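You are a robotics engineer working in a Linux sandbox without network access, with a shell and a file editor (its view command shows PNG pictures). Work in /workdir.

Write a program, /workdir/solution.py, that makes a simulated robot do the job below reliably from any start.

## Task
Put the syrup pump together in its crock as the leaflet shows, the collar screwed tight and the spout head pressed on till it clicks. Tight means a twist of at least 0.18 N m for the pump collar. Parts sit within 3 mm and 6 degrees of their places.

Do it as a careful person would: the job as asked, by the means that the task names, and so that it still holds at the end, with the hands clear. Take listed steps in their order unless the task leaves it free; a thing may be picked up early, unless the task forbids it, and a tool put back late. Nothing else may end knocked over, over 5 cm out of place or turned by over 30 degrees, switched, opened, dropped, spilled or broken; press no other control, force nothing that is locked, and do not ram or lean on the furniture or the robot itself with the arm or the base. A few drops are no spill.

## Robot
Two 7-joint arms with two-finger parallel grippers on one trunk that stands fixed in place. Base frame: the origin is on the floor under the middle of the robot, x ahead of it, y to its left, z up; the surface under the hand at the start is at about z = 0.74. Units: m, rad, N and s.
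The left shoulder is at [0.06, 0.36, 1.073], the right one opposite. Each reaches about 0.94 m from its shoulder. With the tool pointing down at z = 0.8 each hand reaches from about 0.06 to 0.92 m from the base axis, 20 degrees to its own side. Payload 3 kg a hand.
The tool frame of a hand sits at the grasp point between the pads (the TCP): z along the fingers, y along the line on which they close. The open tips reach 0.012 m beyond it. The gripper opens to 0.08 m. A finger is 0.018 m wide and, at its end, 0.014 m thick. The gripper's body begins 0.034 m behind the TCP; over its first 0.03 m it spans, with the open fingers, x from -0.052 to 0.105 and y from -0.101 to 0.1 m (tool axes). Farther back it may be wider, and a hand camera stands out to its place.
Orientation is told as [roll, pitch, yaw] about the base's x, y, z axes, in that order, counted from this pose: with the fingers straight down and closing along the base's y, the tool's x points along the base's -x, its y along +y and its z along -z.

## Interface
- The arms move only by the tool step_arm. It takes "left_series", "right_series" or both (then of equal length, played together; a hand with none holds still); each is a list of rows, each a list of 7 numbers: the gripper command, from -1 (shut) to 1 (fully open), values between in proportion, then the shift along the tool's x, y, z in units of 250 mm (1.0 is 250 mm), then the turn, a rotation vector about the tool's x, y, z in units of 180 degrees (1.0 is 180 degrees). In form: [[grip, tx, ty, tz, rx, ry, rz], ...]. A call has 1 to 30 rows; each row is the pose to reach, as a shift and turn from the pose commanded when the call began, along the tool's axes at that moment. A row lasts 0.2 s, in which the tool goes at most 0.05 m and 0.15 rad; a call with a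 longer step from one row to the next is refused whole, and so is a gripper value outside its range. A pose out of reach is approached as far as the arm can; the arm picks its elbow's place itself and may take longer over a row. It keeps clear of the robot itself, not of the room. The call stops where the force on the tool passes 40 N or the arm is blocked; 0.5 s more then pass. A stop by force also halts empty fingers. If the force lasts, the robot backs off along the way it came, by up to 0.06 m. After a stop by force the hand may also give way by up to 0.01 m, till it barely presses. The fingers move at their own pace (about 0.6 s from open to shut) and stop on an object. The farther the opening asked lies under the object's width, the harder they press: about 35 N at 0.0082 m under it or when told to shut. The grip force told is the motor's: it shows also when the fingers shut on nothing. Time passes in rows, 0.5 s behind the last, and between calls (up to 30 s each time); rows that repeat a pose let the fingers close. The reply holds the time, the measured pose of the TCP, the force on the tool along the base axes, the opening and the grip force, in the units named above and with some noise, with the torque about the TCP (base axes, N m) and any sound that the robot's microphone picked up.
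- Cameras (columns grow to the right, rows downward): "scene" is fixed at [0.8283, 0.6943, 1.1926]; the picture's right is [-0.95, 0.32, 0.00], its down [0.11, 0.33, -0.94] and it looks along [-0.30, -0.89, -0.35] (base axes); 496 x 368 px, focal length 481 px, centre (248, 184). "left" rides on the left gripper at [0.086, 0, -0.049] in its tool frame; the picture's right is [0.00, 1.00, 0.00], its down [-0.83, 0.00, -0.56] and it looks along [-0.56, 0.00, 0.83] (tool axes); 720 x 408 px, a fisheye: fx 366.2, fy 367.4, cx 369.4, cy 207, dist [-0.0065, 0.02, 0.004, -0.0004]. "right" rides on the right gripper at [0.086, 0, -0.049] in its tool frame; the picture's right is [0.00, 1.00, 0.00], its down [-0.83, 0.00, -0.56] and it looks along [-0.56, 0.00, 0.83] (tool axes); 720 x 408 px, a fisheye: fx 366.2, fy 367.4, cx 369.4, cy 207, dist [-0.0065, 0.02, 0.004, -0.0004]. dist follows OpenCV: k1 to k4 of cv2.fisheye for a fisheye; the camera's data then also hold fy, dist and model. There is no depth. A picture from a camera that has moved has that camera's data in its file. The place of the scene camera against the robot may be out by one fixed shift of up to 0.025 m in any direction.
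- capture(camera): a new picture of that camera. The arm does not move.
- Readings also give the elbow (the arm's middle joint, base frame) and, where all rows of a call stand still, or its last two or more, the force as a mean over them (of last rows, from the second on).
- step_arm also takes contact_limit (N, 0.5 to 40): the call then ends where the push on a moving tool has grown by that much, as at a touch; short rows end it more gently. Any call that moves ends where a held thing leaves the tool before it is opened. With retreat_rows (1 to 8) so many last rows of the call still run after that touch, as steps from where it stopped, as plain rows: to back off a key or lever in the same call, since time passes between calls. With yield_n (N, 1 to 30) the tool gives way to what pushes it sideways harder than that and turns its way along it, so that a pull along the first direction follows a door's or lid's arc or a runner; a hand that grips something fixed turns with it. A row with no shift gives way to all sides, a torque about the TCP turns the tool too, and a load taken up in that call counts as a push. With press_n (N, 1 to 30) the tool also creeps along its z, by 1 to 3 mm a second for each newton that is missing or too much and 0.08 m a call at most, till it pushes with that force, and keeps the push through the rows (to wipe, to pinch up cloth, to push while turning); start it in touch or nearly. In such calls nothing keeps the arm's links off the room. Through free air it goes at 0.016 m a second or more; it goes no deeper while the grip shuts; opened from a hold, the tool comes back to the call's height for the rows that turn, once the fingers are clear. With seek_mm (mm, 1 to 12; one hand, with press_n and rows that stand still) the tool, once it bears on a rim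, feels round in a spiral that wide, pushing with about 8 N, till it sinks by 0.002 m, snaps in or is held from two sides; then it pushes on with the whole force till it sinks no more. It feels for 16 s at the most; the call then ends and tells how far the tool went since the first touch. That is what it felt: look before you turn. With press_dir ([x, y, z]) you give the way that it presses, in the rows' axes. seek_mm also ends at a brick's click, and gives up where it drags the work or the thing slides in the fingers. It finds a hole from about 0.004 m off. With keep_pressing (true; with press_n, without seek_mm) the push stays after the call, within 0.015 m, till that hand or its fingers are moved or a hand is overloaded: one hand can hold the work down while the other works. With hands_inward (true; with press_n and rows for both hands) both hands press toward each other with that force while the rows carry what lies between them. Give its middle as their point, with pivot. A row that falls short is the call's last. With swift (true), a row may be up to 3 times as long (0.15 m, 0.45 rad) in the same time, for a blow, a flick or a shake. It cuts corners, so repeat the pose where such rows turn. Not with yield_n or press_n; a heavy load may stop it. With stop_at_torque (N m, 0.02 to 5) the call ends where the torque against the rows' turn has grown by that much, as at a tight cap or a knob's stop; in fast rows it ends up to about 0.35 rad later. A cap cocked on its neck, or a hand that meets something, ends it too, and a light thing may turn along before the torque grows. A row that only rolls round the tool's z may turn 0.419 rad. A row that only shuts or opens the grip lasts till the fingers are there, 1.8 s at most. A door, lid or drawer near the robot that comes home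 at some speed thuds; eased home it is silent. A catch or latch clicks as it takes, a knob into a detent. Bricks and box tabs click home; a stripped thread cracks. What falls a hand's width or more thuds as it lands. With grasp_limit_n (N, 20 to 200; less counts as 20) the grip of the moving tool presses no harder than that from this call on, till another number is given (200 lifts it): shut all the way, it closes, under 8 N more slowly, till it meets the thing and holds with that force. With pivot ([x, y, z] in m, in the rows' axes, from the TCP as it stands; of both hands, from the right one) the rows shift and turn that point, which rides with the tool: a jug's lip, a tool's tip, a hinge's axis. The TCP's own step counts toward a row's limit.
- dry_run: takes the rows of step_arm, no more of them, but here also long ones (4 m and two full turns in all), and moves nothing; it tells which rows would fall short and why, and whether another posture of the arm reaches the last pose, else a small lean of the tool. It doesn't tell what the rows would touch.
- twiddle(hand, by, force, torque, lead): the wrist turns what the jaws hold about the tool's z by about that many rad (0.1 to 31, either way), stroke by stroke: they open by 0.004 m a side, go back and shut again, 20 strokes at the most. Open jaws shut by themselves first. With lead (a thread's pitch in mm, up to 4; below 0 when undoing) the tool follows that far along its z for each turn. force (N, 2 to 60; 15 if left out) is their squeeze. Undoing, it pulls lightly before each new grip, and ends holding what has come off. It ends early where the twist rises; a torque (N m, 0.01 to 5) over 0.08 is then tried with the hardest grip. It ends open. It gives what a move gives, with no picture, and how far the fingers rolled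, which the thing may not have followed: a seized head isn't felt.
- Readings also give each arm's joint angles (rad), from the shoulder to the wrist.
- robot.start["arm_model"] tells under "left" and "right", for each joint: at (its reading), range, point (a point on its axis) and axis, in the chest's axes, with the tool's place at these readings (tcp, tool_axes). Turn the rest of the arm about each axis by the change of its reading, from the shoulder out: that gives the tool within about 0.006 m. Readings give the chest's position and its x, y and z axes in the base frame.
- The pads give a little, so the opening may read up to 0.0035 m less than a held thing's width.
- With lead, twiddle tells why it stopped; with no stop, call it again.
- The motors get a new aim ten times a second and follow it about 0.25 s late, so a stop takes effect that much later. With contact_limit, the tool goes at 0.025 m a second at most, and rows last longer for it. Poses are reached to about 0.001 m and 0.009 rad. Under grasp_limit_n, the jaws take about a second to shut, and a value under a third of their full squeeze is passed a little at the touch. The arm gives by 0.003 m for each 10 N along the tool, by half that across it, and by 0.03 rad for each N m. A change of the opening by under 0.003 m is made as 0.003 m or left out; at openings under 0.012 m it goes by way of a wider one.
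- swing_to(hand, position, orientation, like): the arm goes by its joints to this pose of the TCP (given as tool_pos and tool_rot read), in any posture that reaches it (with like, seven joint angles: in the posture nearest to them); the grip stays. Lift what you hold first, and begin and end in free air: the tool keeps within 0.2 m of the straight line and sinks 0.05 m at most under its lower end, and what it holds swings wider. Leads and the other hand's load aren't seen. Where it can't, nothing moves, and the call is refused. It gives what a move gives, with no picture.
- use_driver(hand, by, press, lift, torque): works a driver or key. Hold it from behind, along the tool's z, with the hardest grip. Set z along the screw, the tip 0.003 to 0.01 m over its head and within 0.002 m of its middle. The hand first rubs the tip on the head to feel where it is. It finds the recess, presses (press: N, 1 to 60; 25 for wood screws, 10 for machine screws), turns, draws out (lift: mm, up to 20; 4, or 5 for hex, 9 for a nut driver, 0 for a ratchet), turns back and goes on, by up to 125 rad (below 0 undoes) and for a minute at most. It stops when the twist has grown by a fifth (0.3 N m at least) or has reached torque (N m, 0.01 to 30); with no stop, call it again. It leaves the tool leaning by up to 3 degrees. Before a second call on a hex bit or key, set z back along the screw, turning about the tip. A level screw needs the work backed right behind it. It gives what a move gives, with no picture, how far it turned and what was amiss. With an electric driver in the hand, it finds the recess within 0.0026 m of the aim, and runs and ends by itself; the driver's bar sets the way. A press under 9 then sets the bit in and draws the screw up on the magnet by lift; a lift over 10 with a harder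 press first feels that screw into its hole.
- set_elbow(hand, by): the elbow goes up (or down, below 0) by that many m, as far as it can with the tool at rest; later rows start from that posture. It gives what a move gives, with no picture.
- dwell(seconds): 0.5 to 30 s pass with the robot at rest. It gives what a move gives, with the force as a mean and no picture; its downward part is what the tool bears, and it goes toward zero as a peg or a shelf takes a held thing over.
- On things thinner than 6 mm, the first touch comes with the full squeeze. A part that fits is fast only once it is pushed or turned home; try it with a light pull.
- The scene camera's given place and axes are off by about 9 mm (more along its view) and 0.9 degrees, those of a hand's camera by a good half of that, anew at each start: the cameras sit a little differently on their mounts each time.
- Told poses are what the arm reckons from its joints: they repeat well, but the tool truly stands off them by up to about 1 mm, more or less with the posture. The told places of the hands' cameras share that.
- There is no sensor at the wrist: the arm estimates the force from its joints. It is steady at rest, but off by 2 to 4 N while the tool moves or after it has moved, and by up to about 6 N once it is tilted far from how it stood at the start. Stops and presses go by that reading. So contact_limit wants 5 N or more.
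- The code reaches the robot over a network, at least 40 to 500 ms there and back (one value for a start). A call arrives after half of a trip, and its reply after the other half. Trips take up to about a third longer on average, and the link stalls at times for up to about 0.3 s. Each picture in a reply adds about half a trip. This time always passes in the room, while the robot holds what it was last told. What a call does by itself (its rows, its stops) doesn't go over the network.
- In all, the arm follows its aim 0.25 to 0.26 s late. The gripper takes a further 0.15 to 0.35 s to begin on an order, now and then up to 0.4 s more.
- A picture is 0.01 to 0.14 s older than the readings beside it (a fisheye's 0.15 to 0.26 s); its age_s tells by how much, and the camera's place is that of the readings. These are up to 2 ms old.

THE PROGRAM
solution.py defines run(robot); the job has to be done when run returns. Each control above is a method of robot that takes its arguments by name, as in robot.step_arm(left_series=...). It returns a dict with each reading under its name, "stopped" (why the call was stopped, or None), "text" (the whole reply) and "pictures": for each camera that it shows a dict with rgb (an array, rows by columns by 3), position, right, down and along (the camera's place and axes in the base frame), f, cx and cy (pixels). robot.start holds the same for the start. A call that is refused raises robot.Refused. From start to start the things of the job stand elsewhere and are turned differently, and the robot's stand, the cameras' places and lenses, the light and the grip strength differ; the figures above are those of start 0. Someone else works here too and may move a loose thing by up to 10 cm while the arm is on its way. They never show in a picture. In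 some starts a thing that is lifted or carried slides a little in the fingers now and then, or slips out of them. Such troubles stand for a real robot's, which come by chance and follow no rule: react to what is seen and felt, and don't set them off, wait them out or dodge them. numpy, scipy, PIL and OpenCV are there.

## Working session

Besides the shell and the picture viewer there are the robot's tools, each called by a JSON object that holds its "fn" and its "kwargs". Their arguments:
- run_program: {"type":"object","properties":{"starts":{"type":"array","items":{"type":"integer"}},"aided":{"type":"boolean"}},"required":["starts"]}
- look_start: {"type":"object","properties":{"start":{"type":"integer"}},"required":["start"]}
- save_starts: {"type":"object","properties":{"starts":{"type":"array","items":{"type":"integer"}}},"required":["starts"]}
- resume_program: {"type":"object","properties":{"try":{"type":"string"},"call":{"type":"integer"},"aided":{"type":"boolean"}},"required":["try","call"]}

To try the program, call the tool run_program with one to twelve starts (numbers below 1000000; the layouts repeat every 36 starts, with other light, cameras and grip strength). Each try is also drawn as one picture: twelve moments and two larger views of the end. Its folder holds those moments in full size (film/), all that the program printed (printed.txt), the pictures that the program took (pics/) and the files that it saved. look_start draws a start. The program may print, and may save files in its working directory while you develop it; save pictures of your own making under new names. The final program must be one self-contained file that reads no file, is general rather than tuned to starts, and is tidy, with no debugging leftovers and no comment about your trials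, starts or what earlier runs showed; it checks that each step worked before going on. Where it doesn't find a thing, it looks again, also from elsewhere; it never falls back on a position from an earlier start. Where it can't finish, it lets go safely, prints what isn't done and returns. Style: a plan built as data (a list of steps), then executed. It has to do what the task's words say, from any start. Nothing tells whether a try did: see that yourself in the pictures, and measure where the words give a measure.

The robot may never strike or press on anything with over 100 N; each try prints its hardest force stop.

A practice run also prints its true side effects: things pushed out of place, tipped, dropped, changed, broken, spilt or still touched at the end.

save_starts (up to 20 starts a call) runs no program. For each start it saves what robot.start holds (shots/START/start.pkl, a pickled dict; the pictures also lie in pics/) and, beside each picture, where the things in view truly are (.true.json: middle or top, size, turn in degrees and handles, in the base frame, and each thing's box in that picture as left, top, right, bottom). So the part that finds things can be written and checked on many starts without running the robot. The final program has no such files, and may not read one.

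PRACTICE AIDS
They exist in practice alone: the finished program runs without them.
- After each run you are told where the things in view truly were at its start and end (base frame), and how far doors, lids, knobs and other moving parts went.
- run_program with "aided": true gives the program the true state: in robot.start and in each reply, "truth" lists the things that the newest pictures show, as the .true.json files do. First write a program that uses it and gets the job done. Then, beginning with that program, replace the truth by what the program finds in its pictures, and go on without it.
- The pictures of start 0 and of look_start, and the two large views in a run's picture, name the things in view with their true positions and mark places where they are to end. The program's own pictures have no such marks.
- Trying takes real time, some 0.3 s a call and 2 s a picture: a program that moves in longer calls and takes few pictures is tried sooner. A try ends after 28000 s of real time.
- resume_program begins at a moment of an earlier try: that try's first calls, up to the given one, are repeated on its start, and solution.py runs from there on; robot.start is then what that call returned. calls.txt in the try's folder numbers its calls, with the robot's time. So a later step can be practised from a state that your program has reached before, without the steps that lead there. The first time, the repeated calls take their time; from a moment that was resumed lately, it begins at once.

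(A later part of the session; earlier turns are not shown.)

```bash
cd /workdir; cat src/50_parts.py src/55_find.py src/57_room.py
```

```text
# ---------------------------------------------------------------- the things of the job


def tinted(hue, spread, least, most=1.5):
    """Rates each pixel from 0 to 1: how near it is to this hue, with a saturation from least to most."""
    def rate(view):
        hues, saturations, _ = cv2.split(view.colours)
        off = np.abs((hues - hue + 180) % 360 - 180)
        return ramp(off, 2 * spread, spread) * ramp(saturations, 0.6 * least, least) * ramp(saturations, most + 0.1, most)
    return rate


def dark(most):
    """Rates each pixel from 0 to 1: how near it is to a grey no lighter than most."""
    def rate(view):
        _, saturations, values = cv2.split(view.colours)
        return ramp(values, most + 0.15, most) * ramp(saturations * values, 0.09, 0.05)
    return rate


def glittering(view):
    """Rates each pixel from 0 to 1: how grey the picture is around it, and how busy in all directions."""
    _, saturations, values = cv2.split(view.colours)
    along_x, along_y = (cv2.Sobel(np.log(values + 0.1), cv2.CV_32F, k, 1 - k, scale=1 / 8) for k in (1, 0))
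    xx, yy, xy, tint, light = (cv2.GaussianBlur(image, (0, 0), 2) for image in (
        along_x ** 2, along_y ** 2, along_x * along_y, saturations * values, values))
    busy = np.sqrt(np.maximum((xx + yy) / 2 - np.hypot((xx - yy) / 2, xy), 0))
    return ramp(busy, 0.012, 0.04) * ramp(tint, 0.12, 0.07) * ramp(light, 0.25, 0.4)


@dataclass(frozen=True)
class Kind:
    name: str
    lathes: tuple
    colour: object  # rates the pixels of a view
    spot: tuple  # the level discs or rings where that colour shows: inner radius, outer radius, heights
    stand: float = 0.0  # how far over the table it waits


CROCK = Kind("crock", (Lathe((0, 0), (51, 0), (56, 6), (56, 102), (52, 110), (23.4, 120), (23.4, 138), (21.25, 138),
                             (21.25, 135), (17, 135), (17, 113), (0, 113), creases=(4, 7, 9)),),
             tinted(42, 7, 0.18, 0.45), (0.028, 0.052, 0.112))
SEAL = Kind("neck seal", (Lathe((16.2, 0), (20.4, 0), (20.4, 5.7), (16.2, 5.7), (16.2, 0), creases=(2, 3)),),
            tinted(4, 6, 0.4), (0.0165, 0.0205, 0.004))
SEAL_ON_POST = replace(SEAL, stand=0.016)
BARREL = Kind("barrel", (Lathe((0, 0), (5.5, 0), (5.5, 13), (15, 17), (16, 22), (16, 108), (22.5, 108), (22.5, 111), (21.5, 112),
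                               (14.5, 112), (13.3, 110.7), (13.3, 40), (0, 40), creases=(8, 10)),),
              dark(0.25), (0, 0.012, 0.111))
BALL = Kind("ball", (Sphere(8),), tinted(223, 10, 0.4), (0, 0.007, 0.008))
SPRING = Kind("spring", (Lathe((0, 0), (11.7, 1), (11.7, 49), (0, 50)),), glittering, (0, 0.010, 0.012, 0.027, 0.042))
PLUNGER = Kind("plunger", (Lathe((0, 0), (12.5, 0), (12.5, 14), (5.9, 14), (5.9, 66.5), (4, 67), (4, 78), (3, 79), (0, 79), creases=(2,)),),
               tinted(44, 6, 0.6), (0, 0.006, 0.015, 0.04, 0.065))
COLLAR = Kind("collar", (Lathe((24, 0), (27.5, 0), (27.5, 23.6), (6.5, 23.6), (6.5, 20), (24, 20), (24, 0), creases=(2, 3)),),
              dark(0.5), (0.008, 0.027, 0.02))
RING = Kind("portion ring", (Lathe((7, 0), (13, 0), (13, 14.7), (7, 14.7), (7, 0), creases=(2, 3)),),
            tinted(127, 10, 0.3), (0.007, 0.013, 0.012))
SPOUT = Kind("spout head", (Lathe((0, 0), (16, 0), (16, 26), (18, 26.5), (14.8, 31), (0, 31), creases=(4,)),
                            Lathe((0, 17), (4, 18), (4, 61), (0, 65), seat=frame_of((0, 0, 0.019), (0, np.pi / 2, 0)))),
             tinted(19, 6, 0.28), (0, 0.017, 0.025))
# ---------------------------------------------------------------- finding things


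def colour_map(views, kind, patch, heights):
    """For each cell, how much of the kind's colour the views see there at these heights."""
    total, count = np.zeros((2, patch.count, patch.count), np.float32)
    for view in views:
        image = kind.colour(view)
        for height in heights:
            rates, shown = patch.seen_in(view, image, height)
            total += rates * shown
            count += shown
    return total / np.maximum(count, len(heights) * min(len(views), 2))


def likely_spots(views, kind, patch, count=8):
    """The places where the kind's colour shows in the kind's size, each with a rating from 0 to 1."""
    inner, outer, *heights = kind.spot
    steps = np.arange(-int((outer + 0.016) / patch.cell), int((outer + 0.016) / patch.cell) + 1) * patch.cell
    radii = np.hypot(*np.meshgrid(steps, steps))
    inside = (radii >= inner) & (radii <= outer)
    outside = (radii > outer + 0.005) & (radii < outer + 0.016) | (radii < inner - 0.005)
    ratings = cv2.filter2D(colour_map(views, kind, patch, kind.stand + np.array(heights)), -1, inside / inside.sum() - outside / outside.sum())
    peaks = (ratings == cv2.dilate(ratings, inside.astype(np.uint8) | (radii < inner + 0.006))) & (ratings > 0.12)
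    order = np.argsort(-ratings[peaks])[:count]
    return list(zip(patch.points[peaks][order] + kind.stand * UP, ratings[peaks][order]))


def best_views(views, body, others, count=6):
    """The views that show most of the body's outline."""
    middle = body.surface().mean(0)
    views = [view for view in views if view.shows(view.project(middle))]
    lengths = [len(body.outline(view, others)[0]) / norm(view.frame[:3, 3] - middle) for view in views]
    return [views[k] for k in np.argsort(lengths)[::-1][:count] if lengths[k] > 0]


def outline_match(views, body, others=()):
    """How well the pictures' edges follow the body's outline, from 0 to 1."""
    matches = np.concatenate([edge_match(view, *body.outline(view, others)[1:]) for view in views])
    return float(matches.sum() / max(len(matches), 12))


def turned_to_colour(views, kind, body):
    """The spout head, turned about its axis so that its tube lies where the views see its colour."""
    angles = np.arange(0, 2 * np.pi, 0.02)
    tube = carry(kind.lathes[1].seat, np.linspace(0.024, 0.06, 8)[:, None] * UP)
    frames = [body.frame @ frame_of(turn=angle * UP) for angle in angles]
    points = np.array([carry(frame, tube) for frame in frames])
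    ratings = sum(sample(kind.colour(view) * view.open, view.project(points)).mean(1) for view in views)
    return body.at(frames[ndimage.gaussian_filter1d(ratings, 3, mode="wrap").argmax()])


def settle(views, kind, body, within, others=()):
    """The standing body, shifted on its support by up to within m so that it suits the views."""
    head = Body(body.lathes[:1], body.frame) if kind is SPOUT else body
    body = body.at(slide_to_edges(views, head, np.eye(3)[:2], within, others).frame)
    if kind is SPOUT:
        body = turned_to_colour(views, kind, body)
    spread = np.array([0.002, 0.002, 0.05 if kind is SPOUT else 0.0])
    return fit_edges(views, lambda n: body.at(body.frame @ frame_of((n[0], n[1], 0), n[2] * UP)), spread, (3, 2, 2), others)[0]


def search(views, kind, patch, others=()):
    """The places where the kind may stand, best first, each as a rating from 0 to 1 and a body."""
    found = []
    for foot, rating in likely_spots(views, kind, patch):
        body = Body(kind.lathes, frame_of(foot))
        near = best_views(views, body, others)
        if near:
            body = settle(near, kind, body, 0.008, others)
            found.append((float(rating), outline_match(near, body, others), body))
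    return sorted(found, key=lambda entry: -entry[0] * entry[1])


def label_bearing(views, crock):
    """The direction in which the crock's dark label faces, and how clearly it shows (0 to 1)."""
    outward = circle(720)
    points = crock.foot + 0.056 * outward + np.array([0.034, 0.038, 0.070, 0.074])[:, None, None] * UP
    total, weight = np.zeros((2, len(outward)))
    for view in views:
        pixels = view.project(points)
        facing = ramp((unit(view.frame[:3, 3] - points) * outward).sum(-1), 0.1, 0.3) * view.shows(pixels)
        values = sample(view.colours[..., 2], pixels)
        beside = sample(view.colours[..., 2], view.project(points[:1] + 0.056 * UP))
        total += (facing * (2 * ramp(values / (beside + 0.01), 0.75, 0.5) - 1)).sum(0)
        weight += facing.sum(0)
    ratings = ndimage.uniform_filter1d(total / np.maximum(weight, 2), 201, mode="wrap")
    best = ndimage.gaussian_filter1d(ratings, 3, mode="wrap").argmax()
    return bearing(outward[best]), ratings[best]
# ---------------------------------------------------------------- what else is on the table


def agreed_edges(views, patch):
    """The points over the patch at which the views see the same edge, and how well they agree (0 to 1)."""
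    images = [np.log(view.smooth.mean(2) + 20) for view in views]
    points, scores = [], []
    for height in np.arange(0, 0.28, 0.004):
        total = np.zeros((2, patch.count, patch.count), np.float32)
        count = total[0] + 5
        for view, image in zip(views, images):
            level, shown = patch.seen_in(view, image, height)
            shown = cv2.erode(shown, None)
            slope = np.array([cv2.Sobel(level, cv2.CV_32F, k, 1 - k, scale=1 / 8) for k in (1, 0)])
            total += slope * (shown / np.sqrt((slope ** 2).sum(0) + 0.015 ** 2))
            count += shown
        score = cv2.GaussianBlur((total ** 2).sum(0) / count ** 2, (0, 0), 0.8)
        if height == 0:
            score *= 1.15  # soft shadows suit any height; give them to the table
        points.append(patch.points[score > 0.17] + height * UP)
        scores.append(score[score > 0.17])
    return np.vstack(points), np.concatenate(scores)


def lumps_of(points):
    """For each point, the number of the lump that it belongs to, and that lump's size."""
    cells = ((points - points.min(0, initial=1)) / [0.012, 0.012, 0.02]).astype(int).T
    filled = np.zeros(cells.max(1, initial=0) + 1)
    filled[tuple(cells)] = 1
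    lumps = ndimage.label(filled, np.ones((3, 3, 3)))[0][tuple(cells)]
    return lumps, np.bincount(lumps)[lumps]


def standing_points(views, patch):
    """Points on whatever stands on the patch: the best edge along each line of sight, in lumps that reach the table."""
    points, scores = agreed_edges(views, patch)
    wins, seen = np.zeros((2, len(points)))
    for view in views:
        pixels = view.project(points)
        shown = view.shows(pixels)
        cells = tuple(pixels[shown].round().astype(int).T[::-1])
        best = np.zeros(view.open.shape, np.float32)
        np.maximum.at(best, cells, scores[shown])
        wins[shown] += scores[shown] >= 0.93 * cv2.dilate(best, None)[cells]
        seen += shown
    points = points[(wins >= np.maximum(0.55 * seen, 4)) & (points[:, 2] > TABLE_Z + 0.002)]
    lumps, sizes = lumps_of(points)
    return points[np.isin(lumps, lumps[points[:, 2] < TABLE_Z + 0.06]) & (sizes >= 25)]


def box(back, front, half, height):
    """Points on the rim of a box's top, and all over that top."""
    along, across = np.meshgrid(np.linspace(back, front, int((front - back) / 0.004)), np.linspace(-half, half, int(half / 0.002)))
    top = np.dstack([along, across, np.full_like(along, height)])
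    return np.vstack([top[0, ::2], top[-1, ::2], top[::2, 0], top[::2, -1]]), top.reshape(-1, 3)


# The stands that the parts dry on, as boxes. The block's origin is under its high end, the rest's under the seal's post.
BLOCK = (box(-0.03, 0.03, 0.03, 0.05), box(0.03, 0.14, 0.03, 0.018))
REST = (box(-0.092, -0.032, 0.025, 0.015), box(-0.032, 0.028, 0.025, 0.005))


def locate_stand(stand, points, origins):
    """The frame, at one of these origins, in which the stand's rims lie best on the points, and how well (0 to 1)."""
    cell = np.array([0.002, 0.002, 0.004])
    corner = np.append(origins.min(0)[:2] - 0.16, TABLE_Z) - cell / 2
    shape = np.append((np.ptp(origins, axis=0)[:2] + 0.32) // cell[:2], 16).astype(int)
    volume = np.histogramdd((points - corner) / cell, shape, [(0, count) for count in shape])[0]
    volume = np.tanh(3 * ndimage.gaussian_filter(volume, (1, 1, 0.5)))
    rims = np.vstack([rim for rim, _ in stand])

    def best(feet, yaws, order):
        ratings = np.array([ndimage.map_coordinates(volume, ((feet[:, None] + carry(frame_of(turn=yaw * UP), rims) - corner) / cell - 0.5).T,
                                                    order=order).mean(0) for yaw in yaws])
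        turn, place = np.unravel_index(ratings.argmax(), ratings.shape)
        return feet[place], yaws[turn], ratings.max()

    foot, yaw, _ = best(origins, np.arange(0, 2 * np.pi, 0.06), 0)
    foot, yaw, rating = best(Patch(foot, 0.004, 0.0007).points.reshape(-1, 3), yaw + np.linspace(-0.08, 0.08, 17), 1)
    return frame_of(foot, yaw * UP), rating


def stand_tops(points, middle, seal):
    """Points on the tops of the stands that show among the standing points."""
    origins = Patch(middle, 0.48, 0.004).points.reshape(-1, 3)
    level = points[np.abs(points[:, 2] - TABLE_Z - 0.05) < 0.003]
    candidates = [(BLOCK, origins[cKDTree(level[:, :2]).query(origins[:, :2], distance_upper_bound=0.022)[0] < 1])]
    if seal:
        candidates.append((REST, (seal.foot - SEAL_ON_POST.stand * UP)[None]))
    tops = [np.zeros((0, 3))]
    for stand, origins in candidates:
        frame, rating = locate_stand(stand, points, origins) if len(origins) else (None, 0)
        note("stand", len(stand[0][0]), rating)
        if rating > 0.18:
            tops += [carry(frame, top) for _, top in stand]
    return np.vstack(tops)


def clutter_among(points, known):
    """The points that belong to nothing known, without small lumps. What is tall may go on above what was seen."""
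    points = points[cKDTree(known[:, :2]).query(points[:, :2])[0] > 0.018]
    points = points[lumps_of(points)[1] >= 120]
    tall = points[points[:, 2] > TABLE_Z + 0.16]
    return np.vstack([points, tall * [1, 1, 0] + (TABLE_Z + 0.28) * UP])
```

```bash
cd /workdir; cat src/60_plan.py src/65_grasp.py src/70_scene.py
```

```text
# ---------------------------------------------------------------- the plan


@dataclass(frozen=True)
class Step:
    """How one part is fitted. Heights and widths are in m."""
    kind: Kind
    tips: float  # the fingertips' height over the part's foot
    gape: float  # the jaws' opening around the part
    width: float  # their opening when they hold it
    seat: float  # the part's foot over the crock's, when it is home
    short: float  # how far over its seat the part is when the hand has lowered it
    finish: str  # "drop", "set down", "screw" or "press"
    aside: float = 0.0  # how far from the part's axis the jaws close


PLAN = [
    Step(SEAL_ON_POST, tips=0.001, gape=0.058, width=0.018, seat=0.0, short=0.001, finish="lay aside"),
    Step(SEAL, tips=0.002, gape=0.016, width=0.0046, seat=0.135, short=0.001, finish="set down", aside=0.0175),
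    Step(BARREL, tips=0.1035, gape=0.066, width=0.0445, seat=0.0335, short=0.0015, finish="set down"),
    Step(BALL, tips=0.0025, gape=0.032, width=0.0146, seat=0.055, short=0.091, finish="drop"),
    Step(SPRING, tips=0.038, gape=0.042, width=0.0232, seat=0.060, short=0.050, finish="drop"),
    Step(PLUNGER, tips=0.054, gape=0.036, width=0.011, seat=0.110, short=0.0007, finish="set down"),
    Step(COLLAR, tips=0.0175, gape=0.076, width=0.054, seat=0.1274, short=0.009, finish="screw"),
    Step(RING, tips=0.003, gape=0.044, width=0.0254, seat=0.151, short=0.0, finish="set down"),
    Step(SPOUT, tips=0.0105, gape=0.056, width=0.0342, seat=0.177, short=0.0087, finish="press"),
]
# ---------------------------------------------------------------- choosing a grasp

SPINS = np.arange(48) * np.pi / 24
LEANS = np.arange(-9, 12) * 0.1
HOVER = 0.09


def grips(step):
    """Tool frames in the part's frame, for each spin about its axis and each lean about the jaws' line."""
    return np.array([[hand_frame((step.tips + 0.012 * np.cos(lean) + 0.009 * abs(np.sin(lean))) * UP, spin, lean)
                      for lean in LEANS] for spin in SPINS]) @ frame_of((0, step.aside, 0))


class Approaches:
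    """A table of tool frames that an arm might come down to, and how awkward each is."""

    def __init__(self, arm, frames, opening, obstacles):
        self.frames, self.opening = frames, opening
        flat, shape = frames.reshape(-1, 4, 4), frames.shape[:2]
        angles, slack = arm.chain.solve(flat)
        slack = np.minimum(slack, arm.chain.solve(raised(flat, HOVER), angles)[1] + 0.05)
        strain = 2 * ramp(slack, 0.5, 0.15) ** 2 + 0.5 * norm(flat[:, :2, 3] - arm.shoulder[:2], axis=1) + 0.2 * np.abs(angles[:, 4])
        self.strain = np.where(slack > 0.15, strain, np.inf).reshape(shape)
        self.angles, self.joints = angles.reshape(*shape, 7), arm.chain.place(angles)[0].reshape(*shape, 7, 3)
        self.obstacles = [points[norm(points[:, :2] - flat[0, :2, 3], axis=1) < 0.4] for points in obstacles]

    def crowding(self, index):
        return crowding(self.frames[index], self.joints[index], self.opening, *self.obstacles)


def cheapest(costs, extra):
    """The index with the least sum of its cost and extra(index), which is slow to work out; and that sum."""
    best, least = None, np.inf
    for index in zip(*np.unravel_index(np.argsort(costs, axis=None), costs.shape)):
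        if costs[index] >= least:
            break
        total = costs[index] + extra(index)
        if total < least:
            best, least = index, total
    return best, least


@dataclass
class Grasp:
    cost: float
    arm: Arm
    held: np.ndarray  # the part's frame in the tool frame
    spin: float  # the part's turn against its seat
    taking_posture: np.ndarray
    putting_posture: np.ndarray


def best_grasp(arm, step, body, seat, obstacles, failed):
    """The arm's least awkward way to take the body and bring it to its seat, unlike the tool frames that failed."""
    table = grips(step)
    take = Approaches(arm, body.frame @ table, step.gape, obstacles)
    put = Approaches(arm, raised(seat, step.short) @ table, step.gape, obstacles)
    costs = take.strain + np.abs(LEANS) * (1 if step.finish in ("drop", "set down") and not step.aside else 3)
    for frame in failed:
        costs = costs + 4 * ramp(norm(take.frames[..., :3, :] - frame[:3], axis=(2, 3)), 0.8, 0.2)
    if step.kind is SPOUT:
        beside_tube = np.where(np.abs(np.sin(SPINS)) < 0.65, np.sin(SPINS) ** 2 + 0.3 * (np.cos(SPINS) > 0), np.inf)
        taking, cost = cheapest(costs + put.strain + beside_tube[:, None], lambda index: take.crowding(index) + put.crowding(index))
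        putting = taking
    else:
        taking, cost = cheapest(costs + put.strain.min(0), take.crowding)
        putting = taking and cheapest(np.where(LEANS == LEANS[taking[1]], put.strain, np.inf), put.crowding)[0]
    return taking and Grasp(cost, arm, inv(table[taking]), SPINS[putting[0]] - SPINS[taking[0]], take.angles[taking], put.angles[putting])
# ---------------------------------------------------------------- keeping track of the table

# Where the hands look from: x, y and pitch. A sweep counts from the crock, with y toward the arm's own side.
FIRST_LOOKS = [(0.56, 0.2, 0.5), (0.56, -0.2, 0.5), (0.4, -0.4, 0.4), (0.4, 0.4, 0.4), (0.4, 0.05, 0.2), (0.7, 0.05, 0.3)]
SWEEP = [(-0.22, 0.22, 0.4), (-0.06, 0.22, 0.45), (0.1, 0.22, 0.1), (0.1, 0.04, 0.1), (-0.06, 0.04, 0.45), (-0.22, 0.04, 0.4)]


class Scene:
    """Looks through the hands' cameras, and keeps what they have shown."""

    def __init__(self, link):
        self.link = link
        self.arms = Arm(link, "left"), Arm(link, "right")
        self.crock = Body(CROCK.lathes, np.eye(4))  # with the parts fitted so far; its x axis points to the label
        self.loose = {}  # the parts that wait, by kind
        self.stands = self.clutter = np.zeros((0, 3))

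    def look(self, arm):
        self.link.call("dwell", seconds=0.5)
        return View(self.link.call("capture", camera=arm.side)["pictures"][arm.side], arm)

    def swing(self, arm, frame, like=EASY_POSTURE):
        for other in self.arms:
            if other is not arm:
                other.park()
        arm.swing(frame, like)

    def look_from(self, arm, frame):
        frame = arm.nearest_in_reach(frame)[0]
        self.swing(arm, frame)
        if frame[2, 3] < TRAVEL_Z - 0.005:
            arm.go(frame)
        return self.look(arm)

    def find_crock(self):
        views = []
        for x, y, pitch in FIRST_LOOKS:
            views.append(self.look_from(self.arms[y < 0], hand_frame((x, y, TRAVEL_Z), pitch=pitch)))
            for colour, outline, body in search(views, CROCK, Patch((0.6, 0), 0.55, 0.004))[:1] if len(views) > 1 else []:
                if colour > 0.18 and outline > 0.26:
                    self.crock = self.crock.at(body.frame)
                    return
        raise Trouble("the crock is not to be seen")

    def sweep(self, arm):
        x, y, _ = self.crock.foot
        return [self.look_from(arm, hand_frame((max(x + ahead, 0.33), y + aside * arm.outward, TRAVEL_Z - 0.02), pitch=pitch))
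                for ahead, aside, pitch in SWEEP]

    def calibrate(self, arm):
        """Works out how the arm's camera sits, from views of the crock all round; returns the views."""
        views, (x, y, _) = self.sweep(arm), self.crock.foot
        for z, turn in ((1.07, -1.9), (1.07, 0), (1.07, 1.9), (0.93, 1.9), (0.93, 0), (0.93, -1.9)):
            views.append(self.look_from(arm, hand_frame((x, y, z), arm.facing(self.crock.foot) + turn)))

        def arrange(numbers):
            arm.mount = frame_of(numbers[2:5], numbers[5:])
            return self.crock.at(frame_of((*numbers[:2], 0)) @ self.crock.frame)

        crock, share = fit_edges(views, arrange, np.repeat([0.0033, 0.0013, 0.0027], (2, 3, 3)), (24, 16, 10, 6, 4, 2, 2))
        note("calibrated", arm.side, share, crock.foot)
        if share < 0.45:
            raise Trouble(f"the {arm.side} camera's views of the crock don't agree")
        self.crock = crock
        return views

    def survey(self, kinds, views):
        """Finds the crock, these kinds of parts and whatever else stands about in the views."""
        crock = settle(best_views(views, self.crock, ()), CROCK, self.crock, 0.008)
        self.crock = crock.at(frame_of(crock.foot, label_bearing(views, crock)[0] * UP))
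        self.loose, ratings = {}, {}
        for kind in kinds:
            for colour, outline, body in search(views, kind, Patch(crock.foot, 0.42, 0.002), (crock,))[:1]:
                note("found", kind.name, colour, outline, body.foot)
                if outline > 0.35 and colour * outline > 0.15:
                    self.loose[kind], ratings[kind] = body, colour * outline
        if SEAL in self.loose and SEAL_ON_POST in self.loose:
            self.loose.pop(min(SEAL, SEAL_ON_POST, key=ratings.get))
        bodies = [crock, *self.loose.values()]
        points = standing_points([view.without(bodies) for view in views], Patch(crock.foot, 0.48, 0.0025))
        self.stands = stand_tops(points, crock.foot, self.loose.get(SEAL_ON_POST))
        self.clutter = clutter_among(points, np.vstack([self.stands, *(body.surface() for body in bodies)]))

    def others(self, kind):
        return [self.crock, *(body for other, body in self.loose.items() if other is not kind)]

    def obstacles(self, kind):
        """The solid points and the clutter that a hand has to avoid when it fetches this kind."""
        return columns(np.vstack([self.stands, *(body.surface() for body in self.others(kind))])), columns(self.clutter)

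    def free_spot(self, kind):
        """A frame on the table, amid the things, with room for the hand and not far from this part."""
        points = np.vstack(self.obstacles(kind))
        spots = Patch(self.crock.foot, 0.3, 0.01).points.reshape(-1, 3)
        spots = spots[Delaunay([body.foot[:2] for body in self.others(None)]).find_simplex(spots[:, :2]) >= 0]
        room = [cKDTree(points[points[:, 2] > TABLE_Z + height, :2]).query(spots[:, :2])[0] - wanted
                for height, wanted in ((0, 0.06), (0.035, 0.12))]
        way = norm(spots - self.loose[kind].foot, axis=1) + norm(spots - self.crock.foot, axis=1)
        return frame_of(spots[(np.minimum(room, 0).sum(0) - 0.05 * way).argmax()])

    def seat(self, step, spin=0.0):
        return self.crock.frame @ frame_of(step.seat * UP, spin * UP)
```

```bash
cd /workdir; cat src/80_job.py dev/hook.py dev/lg.sh dev/b.sh dev/off.py dev/v.py dev/sub.py
```

```text
# ---------------------------------------------------------------- the job


def seen_in_hand(view, body):
    """The held body where the view shows it: it may have slid or tipped between the fingers."""
    held = inv(view.hand) @ body.frame
    spread = np.array([0.0002, 0.0001, 0.00005, 0.002, 0.003])
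    return fit_edges([view], lambda n: body.at(view.hand @ frame_of(n[:3], (*n[3:], 0)) @ held), spread, (5, 3, 2, 2))


class Job:
    def __init__(self, robot):
        self.link = Link(robot)
        self.scene = Scene(self.link)
        self.to_do = list(PLAN)

    def prepare(self):
        scene = self.scene
        for arm in sorted(scene.arms, key=lambda arm: -abs(arm.frame[1, 3])):
            arm.park()
        scene.find_crock()
        scene.survey([step.kind for step in self.to_do], [view for arm in scene.arms[::-1] for view in scene.calibrate(arm)])

    def look_again(self):
        scene = self.scene
        scene.find_crock()
        scene.survey([step.kind for step in self.to_do], [view for arm in scene.arms[::-1] for view in scene.sweep(arm)])

    def confirm(self, arm, kind, within=0.005):
        """Looks at a waiting part from close by."""
        scene = self.scene
        views, others = [scene.look(arm)], scene.others(kind)
        body = settle(views, kind, scene.loose[kind], within, others)
        match = outline_match(views, body, others)
        note("confirm", kind.name, match, body.foot, truth=(kind, body))
        if match < 0.3:
            raise Trouble(f"the {kind.name} is not where it was")
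        scene.loose[kind] = body
        return body

    def take(self, step, seat, failed):
        scene, kind = self.scene, step.kind
        if kind not in scene.loose:
            raise Trouble(f"the {kind.name} is not to be seen")
        grasps = [best_grasp(arm, step, scene.loose[kind], seat, scene.obstacles(kind), failed) for arm in scene.arms]
        if not any(grasps):
            raise Trouble(f"the {kind.name} is out of reach")
        grasp = min(filter(None, grasps), key=lambda grasp: grasp.cost)
        arm, taking = grasp.arm, scene.loose[kind].frame @ inv(grasp.held)
        note("grasp", kind.name, arm.side, grasp.cost, np.degrees(np.arccos(min(1, -taking[2, 2]))))
        scene.swing(arm, taking, grasp.taking_posture)
        arm.jaws(step.gape)
        arm.go(raised(taking, HOVER))
        taking = self.confirm(arm, kind).frame @ inv(grasp.held)
        failed.append(taking)
        arm.feel(raised(taking, 0.035))
        taking = self.confirm(arm, kind).frame @ inv(grasp.held)
        arm.creep(raised(taking, 0.035))
        if arm.feel(taking) > 0.003:
            raise Trouble(f"something is in the hand's way at the {kind.name}")
        arm.creep(taking)
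        arm.jaws(0, 4, grasp_limit_n=20 if kind is SEAL_ON_POST else 40)
        note("shut", kind.name, arm.opening, arm.read("gripper_force"))
        part = scene.loose.pop(kind)
        if kind is not SEAL_ON_POST:
            view = scene.look(arm)
            was = part
            part = settle([view], kind, part, 0.002)
            note("gripped", kind.name, outline_match([view], part), (part.foot - was.foot) @ view.hand[:3, :3] * 1e3, truth=(kind, part))
        grasp.held = inv(arm.frame) @ part.frame
        if kind is SEAL_ON_POST:
            arm.move(raised(taking, 0.01), step=0.0015)
            arm.hold(3)
        arm.go(raised(taking, 0.02), step=0.005)
        note("lifted", kind.name, arm.opening)
        if abs(arm.opening - step.width) > 0.003:
            raise Trouble(f"the fingers don't hold the {kind.name}")
        arm.go(raised(taking, HOVER))
        return grasp

    def aim(self, step, grasp, within):
        """Looks at the crock and the held part, and returns the tool frame that brings the part to its seat."""
        scene, arm = self.scene, grasp.arm
        view = scene.look(arm)
        part = Body(step.kind.lathes, view.hand @ grasp.held)
        seen, share = seen_in_hand(view, part)
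        note("in hand", step.kind.name, share, difference(part.frame, seen.frame)[0] @ view.hand[:3, :3] * 1e3,
             np.degrees(difference(part.frame, seen.frame)[1]), truth=(step.kind, seen))
        part = seen
        grasp.held = inv(view.hand) @ part.frame
        crock = settle([view], CROCK, scene.crock, within, (part,))
        match = outline_match([view], crock, (part,))
        note("crock", match, (crock.foot - scene.crock.foot) * 1e3, truth=(CROCK, crock))
        if match < 0.3:
            raise Trouble("the crock is not where it was")
        scene.crock = crock
        return scene.seat(step, grasp.spin) @ inv(grasp.held)

    def bring(self, step, grasp):
        scene, arm = self.scene, grasp.arm
        entry = scene.crock.surface()[:, 2].max() - scene.seat(step)[2, 3]
        home = scene.seat(step, grasp.spin) @ inv(grasp.held)
        scene.swing(arm, home, grasp.putting_posture)
        home = self.aim(step, grasp, 0.008)
        arm.go(raised(home, entry + 0.02))
        home = self.aim(step, grasp, 0.004)
        arm.creep(raised(home, entry + 0.004))
        beyond = 0 if step.finish == "drop" else 0.004
        left = arm.feel(raised(home, step.short - beyond), beyond + 0.0015)
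        note("lowered", step.kind.name, (left - beyond) * 1e3, (arm.frame - home)[:2, 3] * 1e3)
        if left > beyond + 0.003:
            raise Trouble(f"the {step.kind.name} doesn't go in")

    def let_go(self, arm, width):
        arm.move(raised(arm.frame, 0.001))
        arm.jaws(width, 3)
        arm.move(raised(arm.frame, 0.01), step=0.005)
        arm.go(raised(arm.frame, 0.06), step=0.015)

    def screw(self, step, arm):
        scene = self.scene
        self.let_go(arm, step.gape)
        grip = hand_frame(scene.seat(step)[:3, 3] + (step.short + step.tips + 0.012) * UP, arm.facing(scene.crock.foot))
        scene.swing(arm, grip)
        arm.go(raised(grip, 0.03))
        arm.creep(grip)
        for _ in range(10):
            reply = self.link.call("twiddle", hand=arm.side, by=3.0, force=30, torque=0.08, lead=3)
            note("twiddle", reply["fingers rolled"], reply["stopped"], arm.frame[:3, 3], truth=(COLLAR, None))
            if reply["stopped"]:
                break
        arm.jaws(0, 4, grasp_limit_n=200)
        arm.hold(10, press_n=20)
        reply = arm.play([(np.zeros(3), 0.02 * k * UP) for k in range(1, 31)], press_n=20, stop_at_torque=0.45)
        note("tight", reply["stopped"], arm.read("moment"), truth=(COLLAR, None))

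    def press(self, step, arm):
        for force in (10, 20, 25, 30):
            reply = arm.hold(10, press_n=force, press_dir=(-UP @ arm.frame[:3, :3]).tolist())
            note("press", force, arm.frame[:3, 3], reply.get("heard"))
            if "snap" in reply["text"]:
                return
        raise Trouble("the spout head doesn't click")

    def inspect(self, step, arm):
        scene = self.scene
        views = [scene.look(arm)]
        lens = inv(views[0].hand) @ views[0].frame
        tilted = hand_frame(np.zeros(3), arm.facing(scene.crock.foot), 0.45)
        views.append(scene.look_from(arm, frame_of(scene.crock.foot + 0.31 * UP - (tilted @ lens)[:3, 3]) @ tilted))
        part = Body(step.kind.lathes, scene.seat(step))
        crock = settle(views, CROCK, scene.crock, 0.008, (part,))
        scene.crock = crock
        part = Body(step.kind.lathes, scene.seat(step))
        seen, share = fit_edges(views, lambda n: part.at(part.frame @ frame_of(n[:3], n[3:])),
                                np.array([0.001, 0.001, 0.001, 0.02, 0.02, 0.02]), (6, 4, 2, 2), (crock,))
        shift, turn = difference(part.frame, seen.frame)
        note("inspect", step.kind.name, share, shift * 1e3, np.degrees(turn), truth=(step.kind, seen))
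        if step.finish != "drop":
            scene.crock = crock.joined(part)

    def face_label(self):
        scene = self.scene
        crock = scene.crock
        spot = crock.foot + 0.13 * crock.frame[:3, 0] + 0.32 * UP
        arm = min(scene.arms, key=lambda arm: abs(wrap(bearing(-crock.frame[:3, 0]) - arm.facing(spot))))
        views = [scene.look_from(arm, hand_frame(spot, bearing(-crock.frame[:3, 0])))]
        crock = settle(views, CROCK, crock, 0.004)
        angle, clear = label_bearing(views, crock)
        scene.crock = crock.at(frame_of(crock.foot, angle * UP))
        note("label", np.degrees(angle), clear, truth=(CROCK, scene.crock))

    def fit(self, step, failed):
        if step.kind is SPOUT:
            self.face_label()
        if step.finish == "lay aside":
            if SEAL in self.scene.loose:
                return
            spot = self.scene.free_spot(step.kind) if step.kind in self.scene.loose else None
            grasp = self.take(step, spot, failed)
            down = spot @ frame_of(step.short * UP, grasp.spin * UP) @ inv(grasp.held)
            self.scene.swing(grasp.arm, down, grasp.putting_posture)
            grasp.arm.go(raised(down, 0.03))
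            grasp.arm.feel(down, 0.001)
            self.let_go(grasp.arm, step.gape)
            self.scene.loose[SEAL] = Body(SEAL.lathes, spot)
            self.confirm(grasp.arm, SEAL, 0.012)
            return
        grasp = self.take(step, self.scene.seat(step), failed)
        self.bring(step, grasp)
        if step.finish == "screw":
            self.screw(step, grasp.arm)
        elif step.finish == "press":
            self.press(step, grasp.arm)
        self.let_go(grasp.arm, step.gape)
        self.inspect(step, grasp.arm)

    def work(self):
        self.prepare()
        while self.to_do:
            step, failed = self.to_do[0], []
            for attempt in range(3):
                try:
                    self.fit(step, failed)
                    break
                except Trouble as trouble:
                    note("TROUBLE", trouble, truth=(step.kind, None))
                    for arm in self.scene.arms:
                        if 0.003 < arm.opening and arm.grip == -1:
                            raise
                        arm.rise()
                        arm.jaws(0.08)
                    self.look_again()
            else:
                raise Trouble("gave up")
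            self.to_do.pop(0)
        for arm in self.scene.arms:
            arm.park()


def run(robot):
    job = Job(robot)
    try:
        job.work()
    except Trouble as trouble:
        print(f"Not done: {', '.join(step.kind.name for step in job.to_do)} ({trouble}).")
# ---- dev hook
import pickle as _pk, time as _time
np.set_printoptions(precision=4, suppress=True, linewidth=200)
_KN = {'crock': 'syrup crock', 'neck seal': 'neck seal', 'barrel': 'pump barrel', 'ball': 'valve ball', 'spring': 'pump spring', 'plunger': 'pump plunger', 'portion ring': 'portion ring', 'collar': 'pump collar', 'spout head': 'spout head'}
_G = dict(link=None, n=0, T={}, views=[], notes=[], job=None, quiet=[])
def _fmt(x):
    if isinstance(x, (float, np.floating)): return f'{x:.4g}'
    if isinstance(x, np.ndarray): return str(np.round(x, 4 if np.abs(x).max() < 1.5 and x.size == 3 and abs(x[2]) > 0.7 and abs(x[0]) > 0.2 else 1).tolist())
    return str(x)
def note(*a, truth=None):
    L = _G['link']; s = f"[{_G['n']}|{L.readings['clock']:.0f}|v{len(_G['views'])-1}] " + ' '.join(map(_fmt, a))
    if truth and _KN[truth[0].name] in _G['T']:
        t = _G['T'][_KN[truth[0].name]]; s += f" || T {t['centre']} tilt {t['tilt']} yaw {t['yaw']} z {t['foot_top_z']}"
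        if truth[1] is not None:
            b = truth[1]; h = t['size'][2] / 2; c = carry(b.frame, np.array([0.028 if truth[0] is SPOUT else 0, 0, h])); s += f" err {np.round((c - t['centre']) * 1e3, 1).tolist()}"
            if truth[0] in (SPOUT, CROCK): s += f" dyaw {np.degrees(wrap(bearing(b.frame[:3, 0]) - np.radians(t['yaw'] - 90))):.1f}"
    _G['notes'].append(s); open('log.txt', 'a').write(s + '\n')
    if a[0] in ('TROUBLE', 'MOVED'): print(s[:200])
_call = Link.call
def _logged(self, control, **kw):
    _G['link'] = self; _G['n'] += 1; r = _call(self, control, **kw)
    for t in r.get('truth') or []:
        o = _G['T'].get(t['name']); _G['T'][t['name']] = t
        if o and norm(np.subtract(o['centre'], t['centre'])) > 0.004 and max(o['foot_top_z'][0], t['foot_top_z'][0]) < 0.757: note('MOVED', t['name'], o['centre'], t['centre'], t['tilt'])
    hs = [h for h in ('left', 'right') if h + '_series' in kw or kw.get('hand') == h]
    if r.get('stopped') or r.get('heard'): note('  stop', control, str(r.get('stopped'))[:110], r.get('heard'), *[np.array(r[h + k], float) for h in hs for k in ('_tool_pos', '_wrist_force')], *[r[h + '_opening'] for h in hs])
    J = _G['job']; t = _G['T'].get(_KN[J.to_do[0].kind.name]) if J and J.to_do else None
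    if hs: open('trace.txt', 'a').write(f"[{_G['n']}|{r['clock']:.1f}] {control} {len(kw.get(hs[0] + '_series', ''))} " + ' '.join(f'{k}={v}' for k, v in kw.items() if k in ('contact_limit', 'press_n', 'grasp_limit_n', 'stop_at_torque', 'seek_mm')) + f" {hs[0][0]} " + ' '.join(str(r[hs[0] + k]) for k in ('_tool_pos', '_tool_rot', '_wrist_force', '_opening', '_gripper_force')) + f" Mz {r[hs[0] + '_moment'][2]} {str(r.get('stopped') or '')[:60]} {r.get('heard') or ''}" + (f" T {t['centre']} {t['tilt']} {t['yaw']}" if t else '') + '\n')
    if control == 'capture':
        h = kw['camera']; L = self.readings; p = dict(r['pictures'][h]); p['rgb'] = cv2.imencode('.png', p['rgb'])[1]
        _G['views'].append(dict(pic=p, hand=h, pose=np.r_[L[h + '_tool_pos'], L[h + '_tool_rot']], w=L[h + '_opening'], q=L[h + '_joint angles'], T={k: v for k, v in _G['T'].items()}, n=_G['n']))
    return r
Link.call = _logged
_init = Job.__init__
def _newinit(self, robot): _init(self, robot); _G['job'] = self
Job.__init__ = _newinit
_run = run
def run(robot):
    t0 = _time.process_time()
    try: _run(robot)
    finally:
        J = _G['job']
        _pk.dump(dict(views=_G['views'], mounts={a.side: a.mount for a in J.scene.arms}, notes=_G['notes']), open('views.pkl', 'wb'))
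        print('cpu', round(_time.process_time() - t0), 'calls', _G['n'], 'views', len(_G['views']))
#!/bin/bash
# lg.sh run from to [trace]
f=/workdir/runs/$1/${4:-log}.txt; awk -F'[][|]' -v a=$2 -v b=$3 '$2>=a && $2<=b' $f | sed 's/stopped in row/r/; s/ hand): the/)/; s/; the comm[a-z ]*//; s/, / /g; s/\.0\b//g' | cut -c1-230
#!/bin/bash
cd /workdir; dev/mk.sh src/*.py dev/hook.py "$@"
"""offline harness: execs the src modules, loads saved views"""
import glob,pickle,sys,time
for f in sorted(glob.glob('/workdir/src/[0-6]*.py')): exec(compile(open(f).read(),f,'exec'))
np.set_printoptions(precision=4,suppress=True,linewidth=200)
cv2.setNumThreads(1)
class FakeLink:
    def __init__(s,k=0): s.readings=pickle.load(open(f'/workdir/shots/{k}/start.pkl','rb'))
def FakeArm(side): return Arm(FakeLink(),side)
def mkview(d,arms):
    h=d['hand']; a=arms[h]; p=d['pose'] if 'pose' in d else np.array([*d['pos'],*d['rot']]); a.link.readings.update({h+'_tool_pos':p[:3],h+'_tool_rot':p[3:],h+'_opening':d['w']}); v=View(d['pic'],a); v.tag=d.get('tag'); v.p=p; v.w=d['w']; v.d=d; return v
def load(s):
    D=pickle.load(open(sorted(glob.glob(f'/workdir/runs/*_start{s}/data.pkl'))[-1],'rb')); arms={h:FakeArm(h) for h in('left','right')}
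    return [mkview(d,arms) for d in D['views']],arms,D['T']
STARTS=[2,5,6,7,8,12,13,18,22,24,32,34]
def overlay(view,bodies,size=300,zoom=None,others=()):
    P=np.vstack([b.outline(view,[o for o in (*bodies,*others) if o is not b])[1] for b in bodies])
    if not len(P): return np.zeros((size,size,3),'u1')
    c=(P.min(0)+P.max(0))/2; z=zoom or size/(np.ptp(P,axis=0).max()+16)
    M=np.array([[-z,0,size/2+z*c[0]],[0,-z,size/2+z*c[1]]])
    im=cv2.warpAffine(view.rgb,M,(size,size),flags=cv2.INTER_CUBIC)
    for p in P@M[:,:2].T+M[:,2]: cv2.circle(im,(int(p[0]*16),int(p[1]*16)),14,(255,0,255),-1,cv2.LINE_AA,4)
    return im
def show(ims,n=4,name='a'):
    ims=list(ims); ims+= [np.zeros_like(ims[0])]*(-len(ims)%n)
    cv2.imwrite(f'/workdir/pics/{name}.png',np.vstack([np.hstack(ims[i:i+n]) for i in range(0,len(ims),n)])[...,::-1])
def loadc(s):
    V,arms,T=load(s); M=pickle.load(open('/workdir/dev/mounts.pkl','rb'))[s]
    for h in arms: arms[h].mount=M[0][h]
    return V,arms,T
def tomo(items,rr,zr,res=0.25,nang=72):
    r=np.arange(rr[0],rr[1],res)/1e3; z=np.arange(zr[1],zr[0],-res)/1e3; acc=np.zeros((len(z),len(r))); cnt=acc+1e-3
    an=np.linspace(0,2*np.pi,nang,endpoint=False); U=np.stack([np.cos(an),np.sin(an),0*an],-1); Tn=np.stack([-np.sin(an),np.cos(an),0*an],-1)
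    for v,fr in items:
        P=carry(fr,r[None,:,None,None]*U+z[:,None,None,None]*UP); p=v.project(P); t=unit(v.project(P[::4,::4]+1e-4*Tn@fr[:3,:3].T)-p[::4,::4]); t=np.repeat(np.repeat(t,4,0),4,1)[:len(z),:len(r)]
        n=t[...,::-1]*[1,-1]; g=[np.linalg.norm(sample(v.smooth,p+(k+.5)*n)-sample(v.smooth,p+(k-.5)*n),axis=-1) for k in(-1.5,0,1.5)]
        e=(g[1]-0.5*(g[0]+g[2]))/(np.maximum(np.maximum(g[0],g[2]),g[1])+4*v.grain); ok=v.shows(p); acc+=(e*ok).sum(-1); cnt+=ok.sum(-1)
    return acc/cnt,r*1e3,z*1e3
def tomo_img(a,r,z,zoom=2,peaks=True):
    from scipy.ndimage import maximum_filter
    im=cv2.applyColorMap(np.clip(a/a.max()*255,0,255).astype('u1'),cv2.COLORMAP_INFERNO)[...,::-1]; im=np.ascontiguousarray(cv2.resize(im,None,fx=zoom,fy=zoom))
    pk=np.argwhere((a==maximum_filter(a,7))&(a>0.25*a.max())); pk=sorted(pk,key=lambda p:-a[p[0],p[1]])[:10]
    print([(float(round(r[j],2)),float(round(z[i],2)),float(round(a[i,j],2))) for i,j in pk])
    for i,j in pk: cv2.putText(im,f'{r[j]:.1f},{z[i]:.1f}',(int(j*zoom)+4,int(i*zoom)),0,0.38,(0,255,255))
    return im
KN={'syrup crock':CROCK,'neck seal':SEAL,'pump barrel':BARREL,'valve ball':BALL,'pump spring':SPRING,'pump plunger':PLUNGER,'portion ring':RING,'pump collar':COLLAR,'spout head':SPOUT}
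def true_body(T,n):
    t=T[n]; P=np.array([*t['centre'][:2],0.756 if n=='neck seal' else 0.74]); d=np.radians(t['yaw']-90)
    if n=='spout head': P=P-0.028*np.array([np.cos(d),np.sin(d),0])
    return Body(KN[n].lathes,frame_of(P,(0,0,d)))
def loadr(run):
    D=pickle.load(open(glob.glob(f'/workdir/runs/{run}*/views.pkl')[0],'rb')); arms={h:FakeArm(h) for h in('left','right')}
    for h in arms: arms[h].mount=D['mounts'][h]
    for d in D['views']: d['pic']['rgb']=cv2.imdecode(d['pic']['rgb'],1)
    return [mkview(d,arms) for d in D['views']],arms,D['notes']
def crop(v,P,size=400,zoom=2.5):
    c=v.project(np.array(P,float)); M=np.array([[-zoom,0,size/2+zoom*c[0]],[0,-zoom,size/2+zoom*c[1]]]); return cv2.warpAffine(v.rgb,M,(size,size),flags=cv2.INTER_CUBIC)
def note(*a,**k): pass
exec(open('/workdir/dev/off.py').read())
# v.py run zoom idx[:name] ...
ims=[]
for a in sys.argv[1:]:
    if '_start' in a: V,arms,N=loadr(a); continue
    if a.startswith('z'): zoom=float(a[1:]); continue
    i,_,n=a.partition(':'); v=V[int(i)]; P=v.hand[:3,3] if not n else (lambda t:[*t['centre'][:2],t['foot_top_z'][1]])([t for k,t in v.d['T'].items() if n in k][0])
    ims.append(crop(v,P,zoom=zoom)); cv2.putText(ims[-1],a,(4,14),0,0.5,(255,255,0))
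show(ims,min(4,len(ims)))
def sub(p,*pairs):
    p='/workdir/'+p; s=open(p).read()
    for a,b in zip(pairs[::2],pairs[1::2]):
        assert s.count(a)==1,(p,a,s.count(a)); s=s.replace(a,b)
    open(p,'w').write(s)
```

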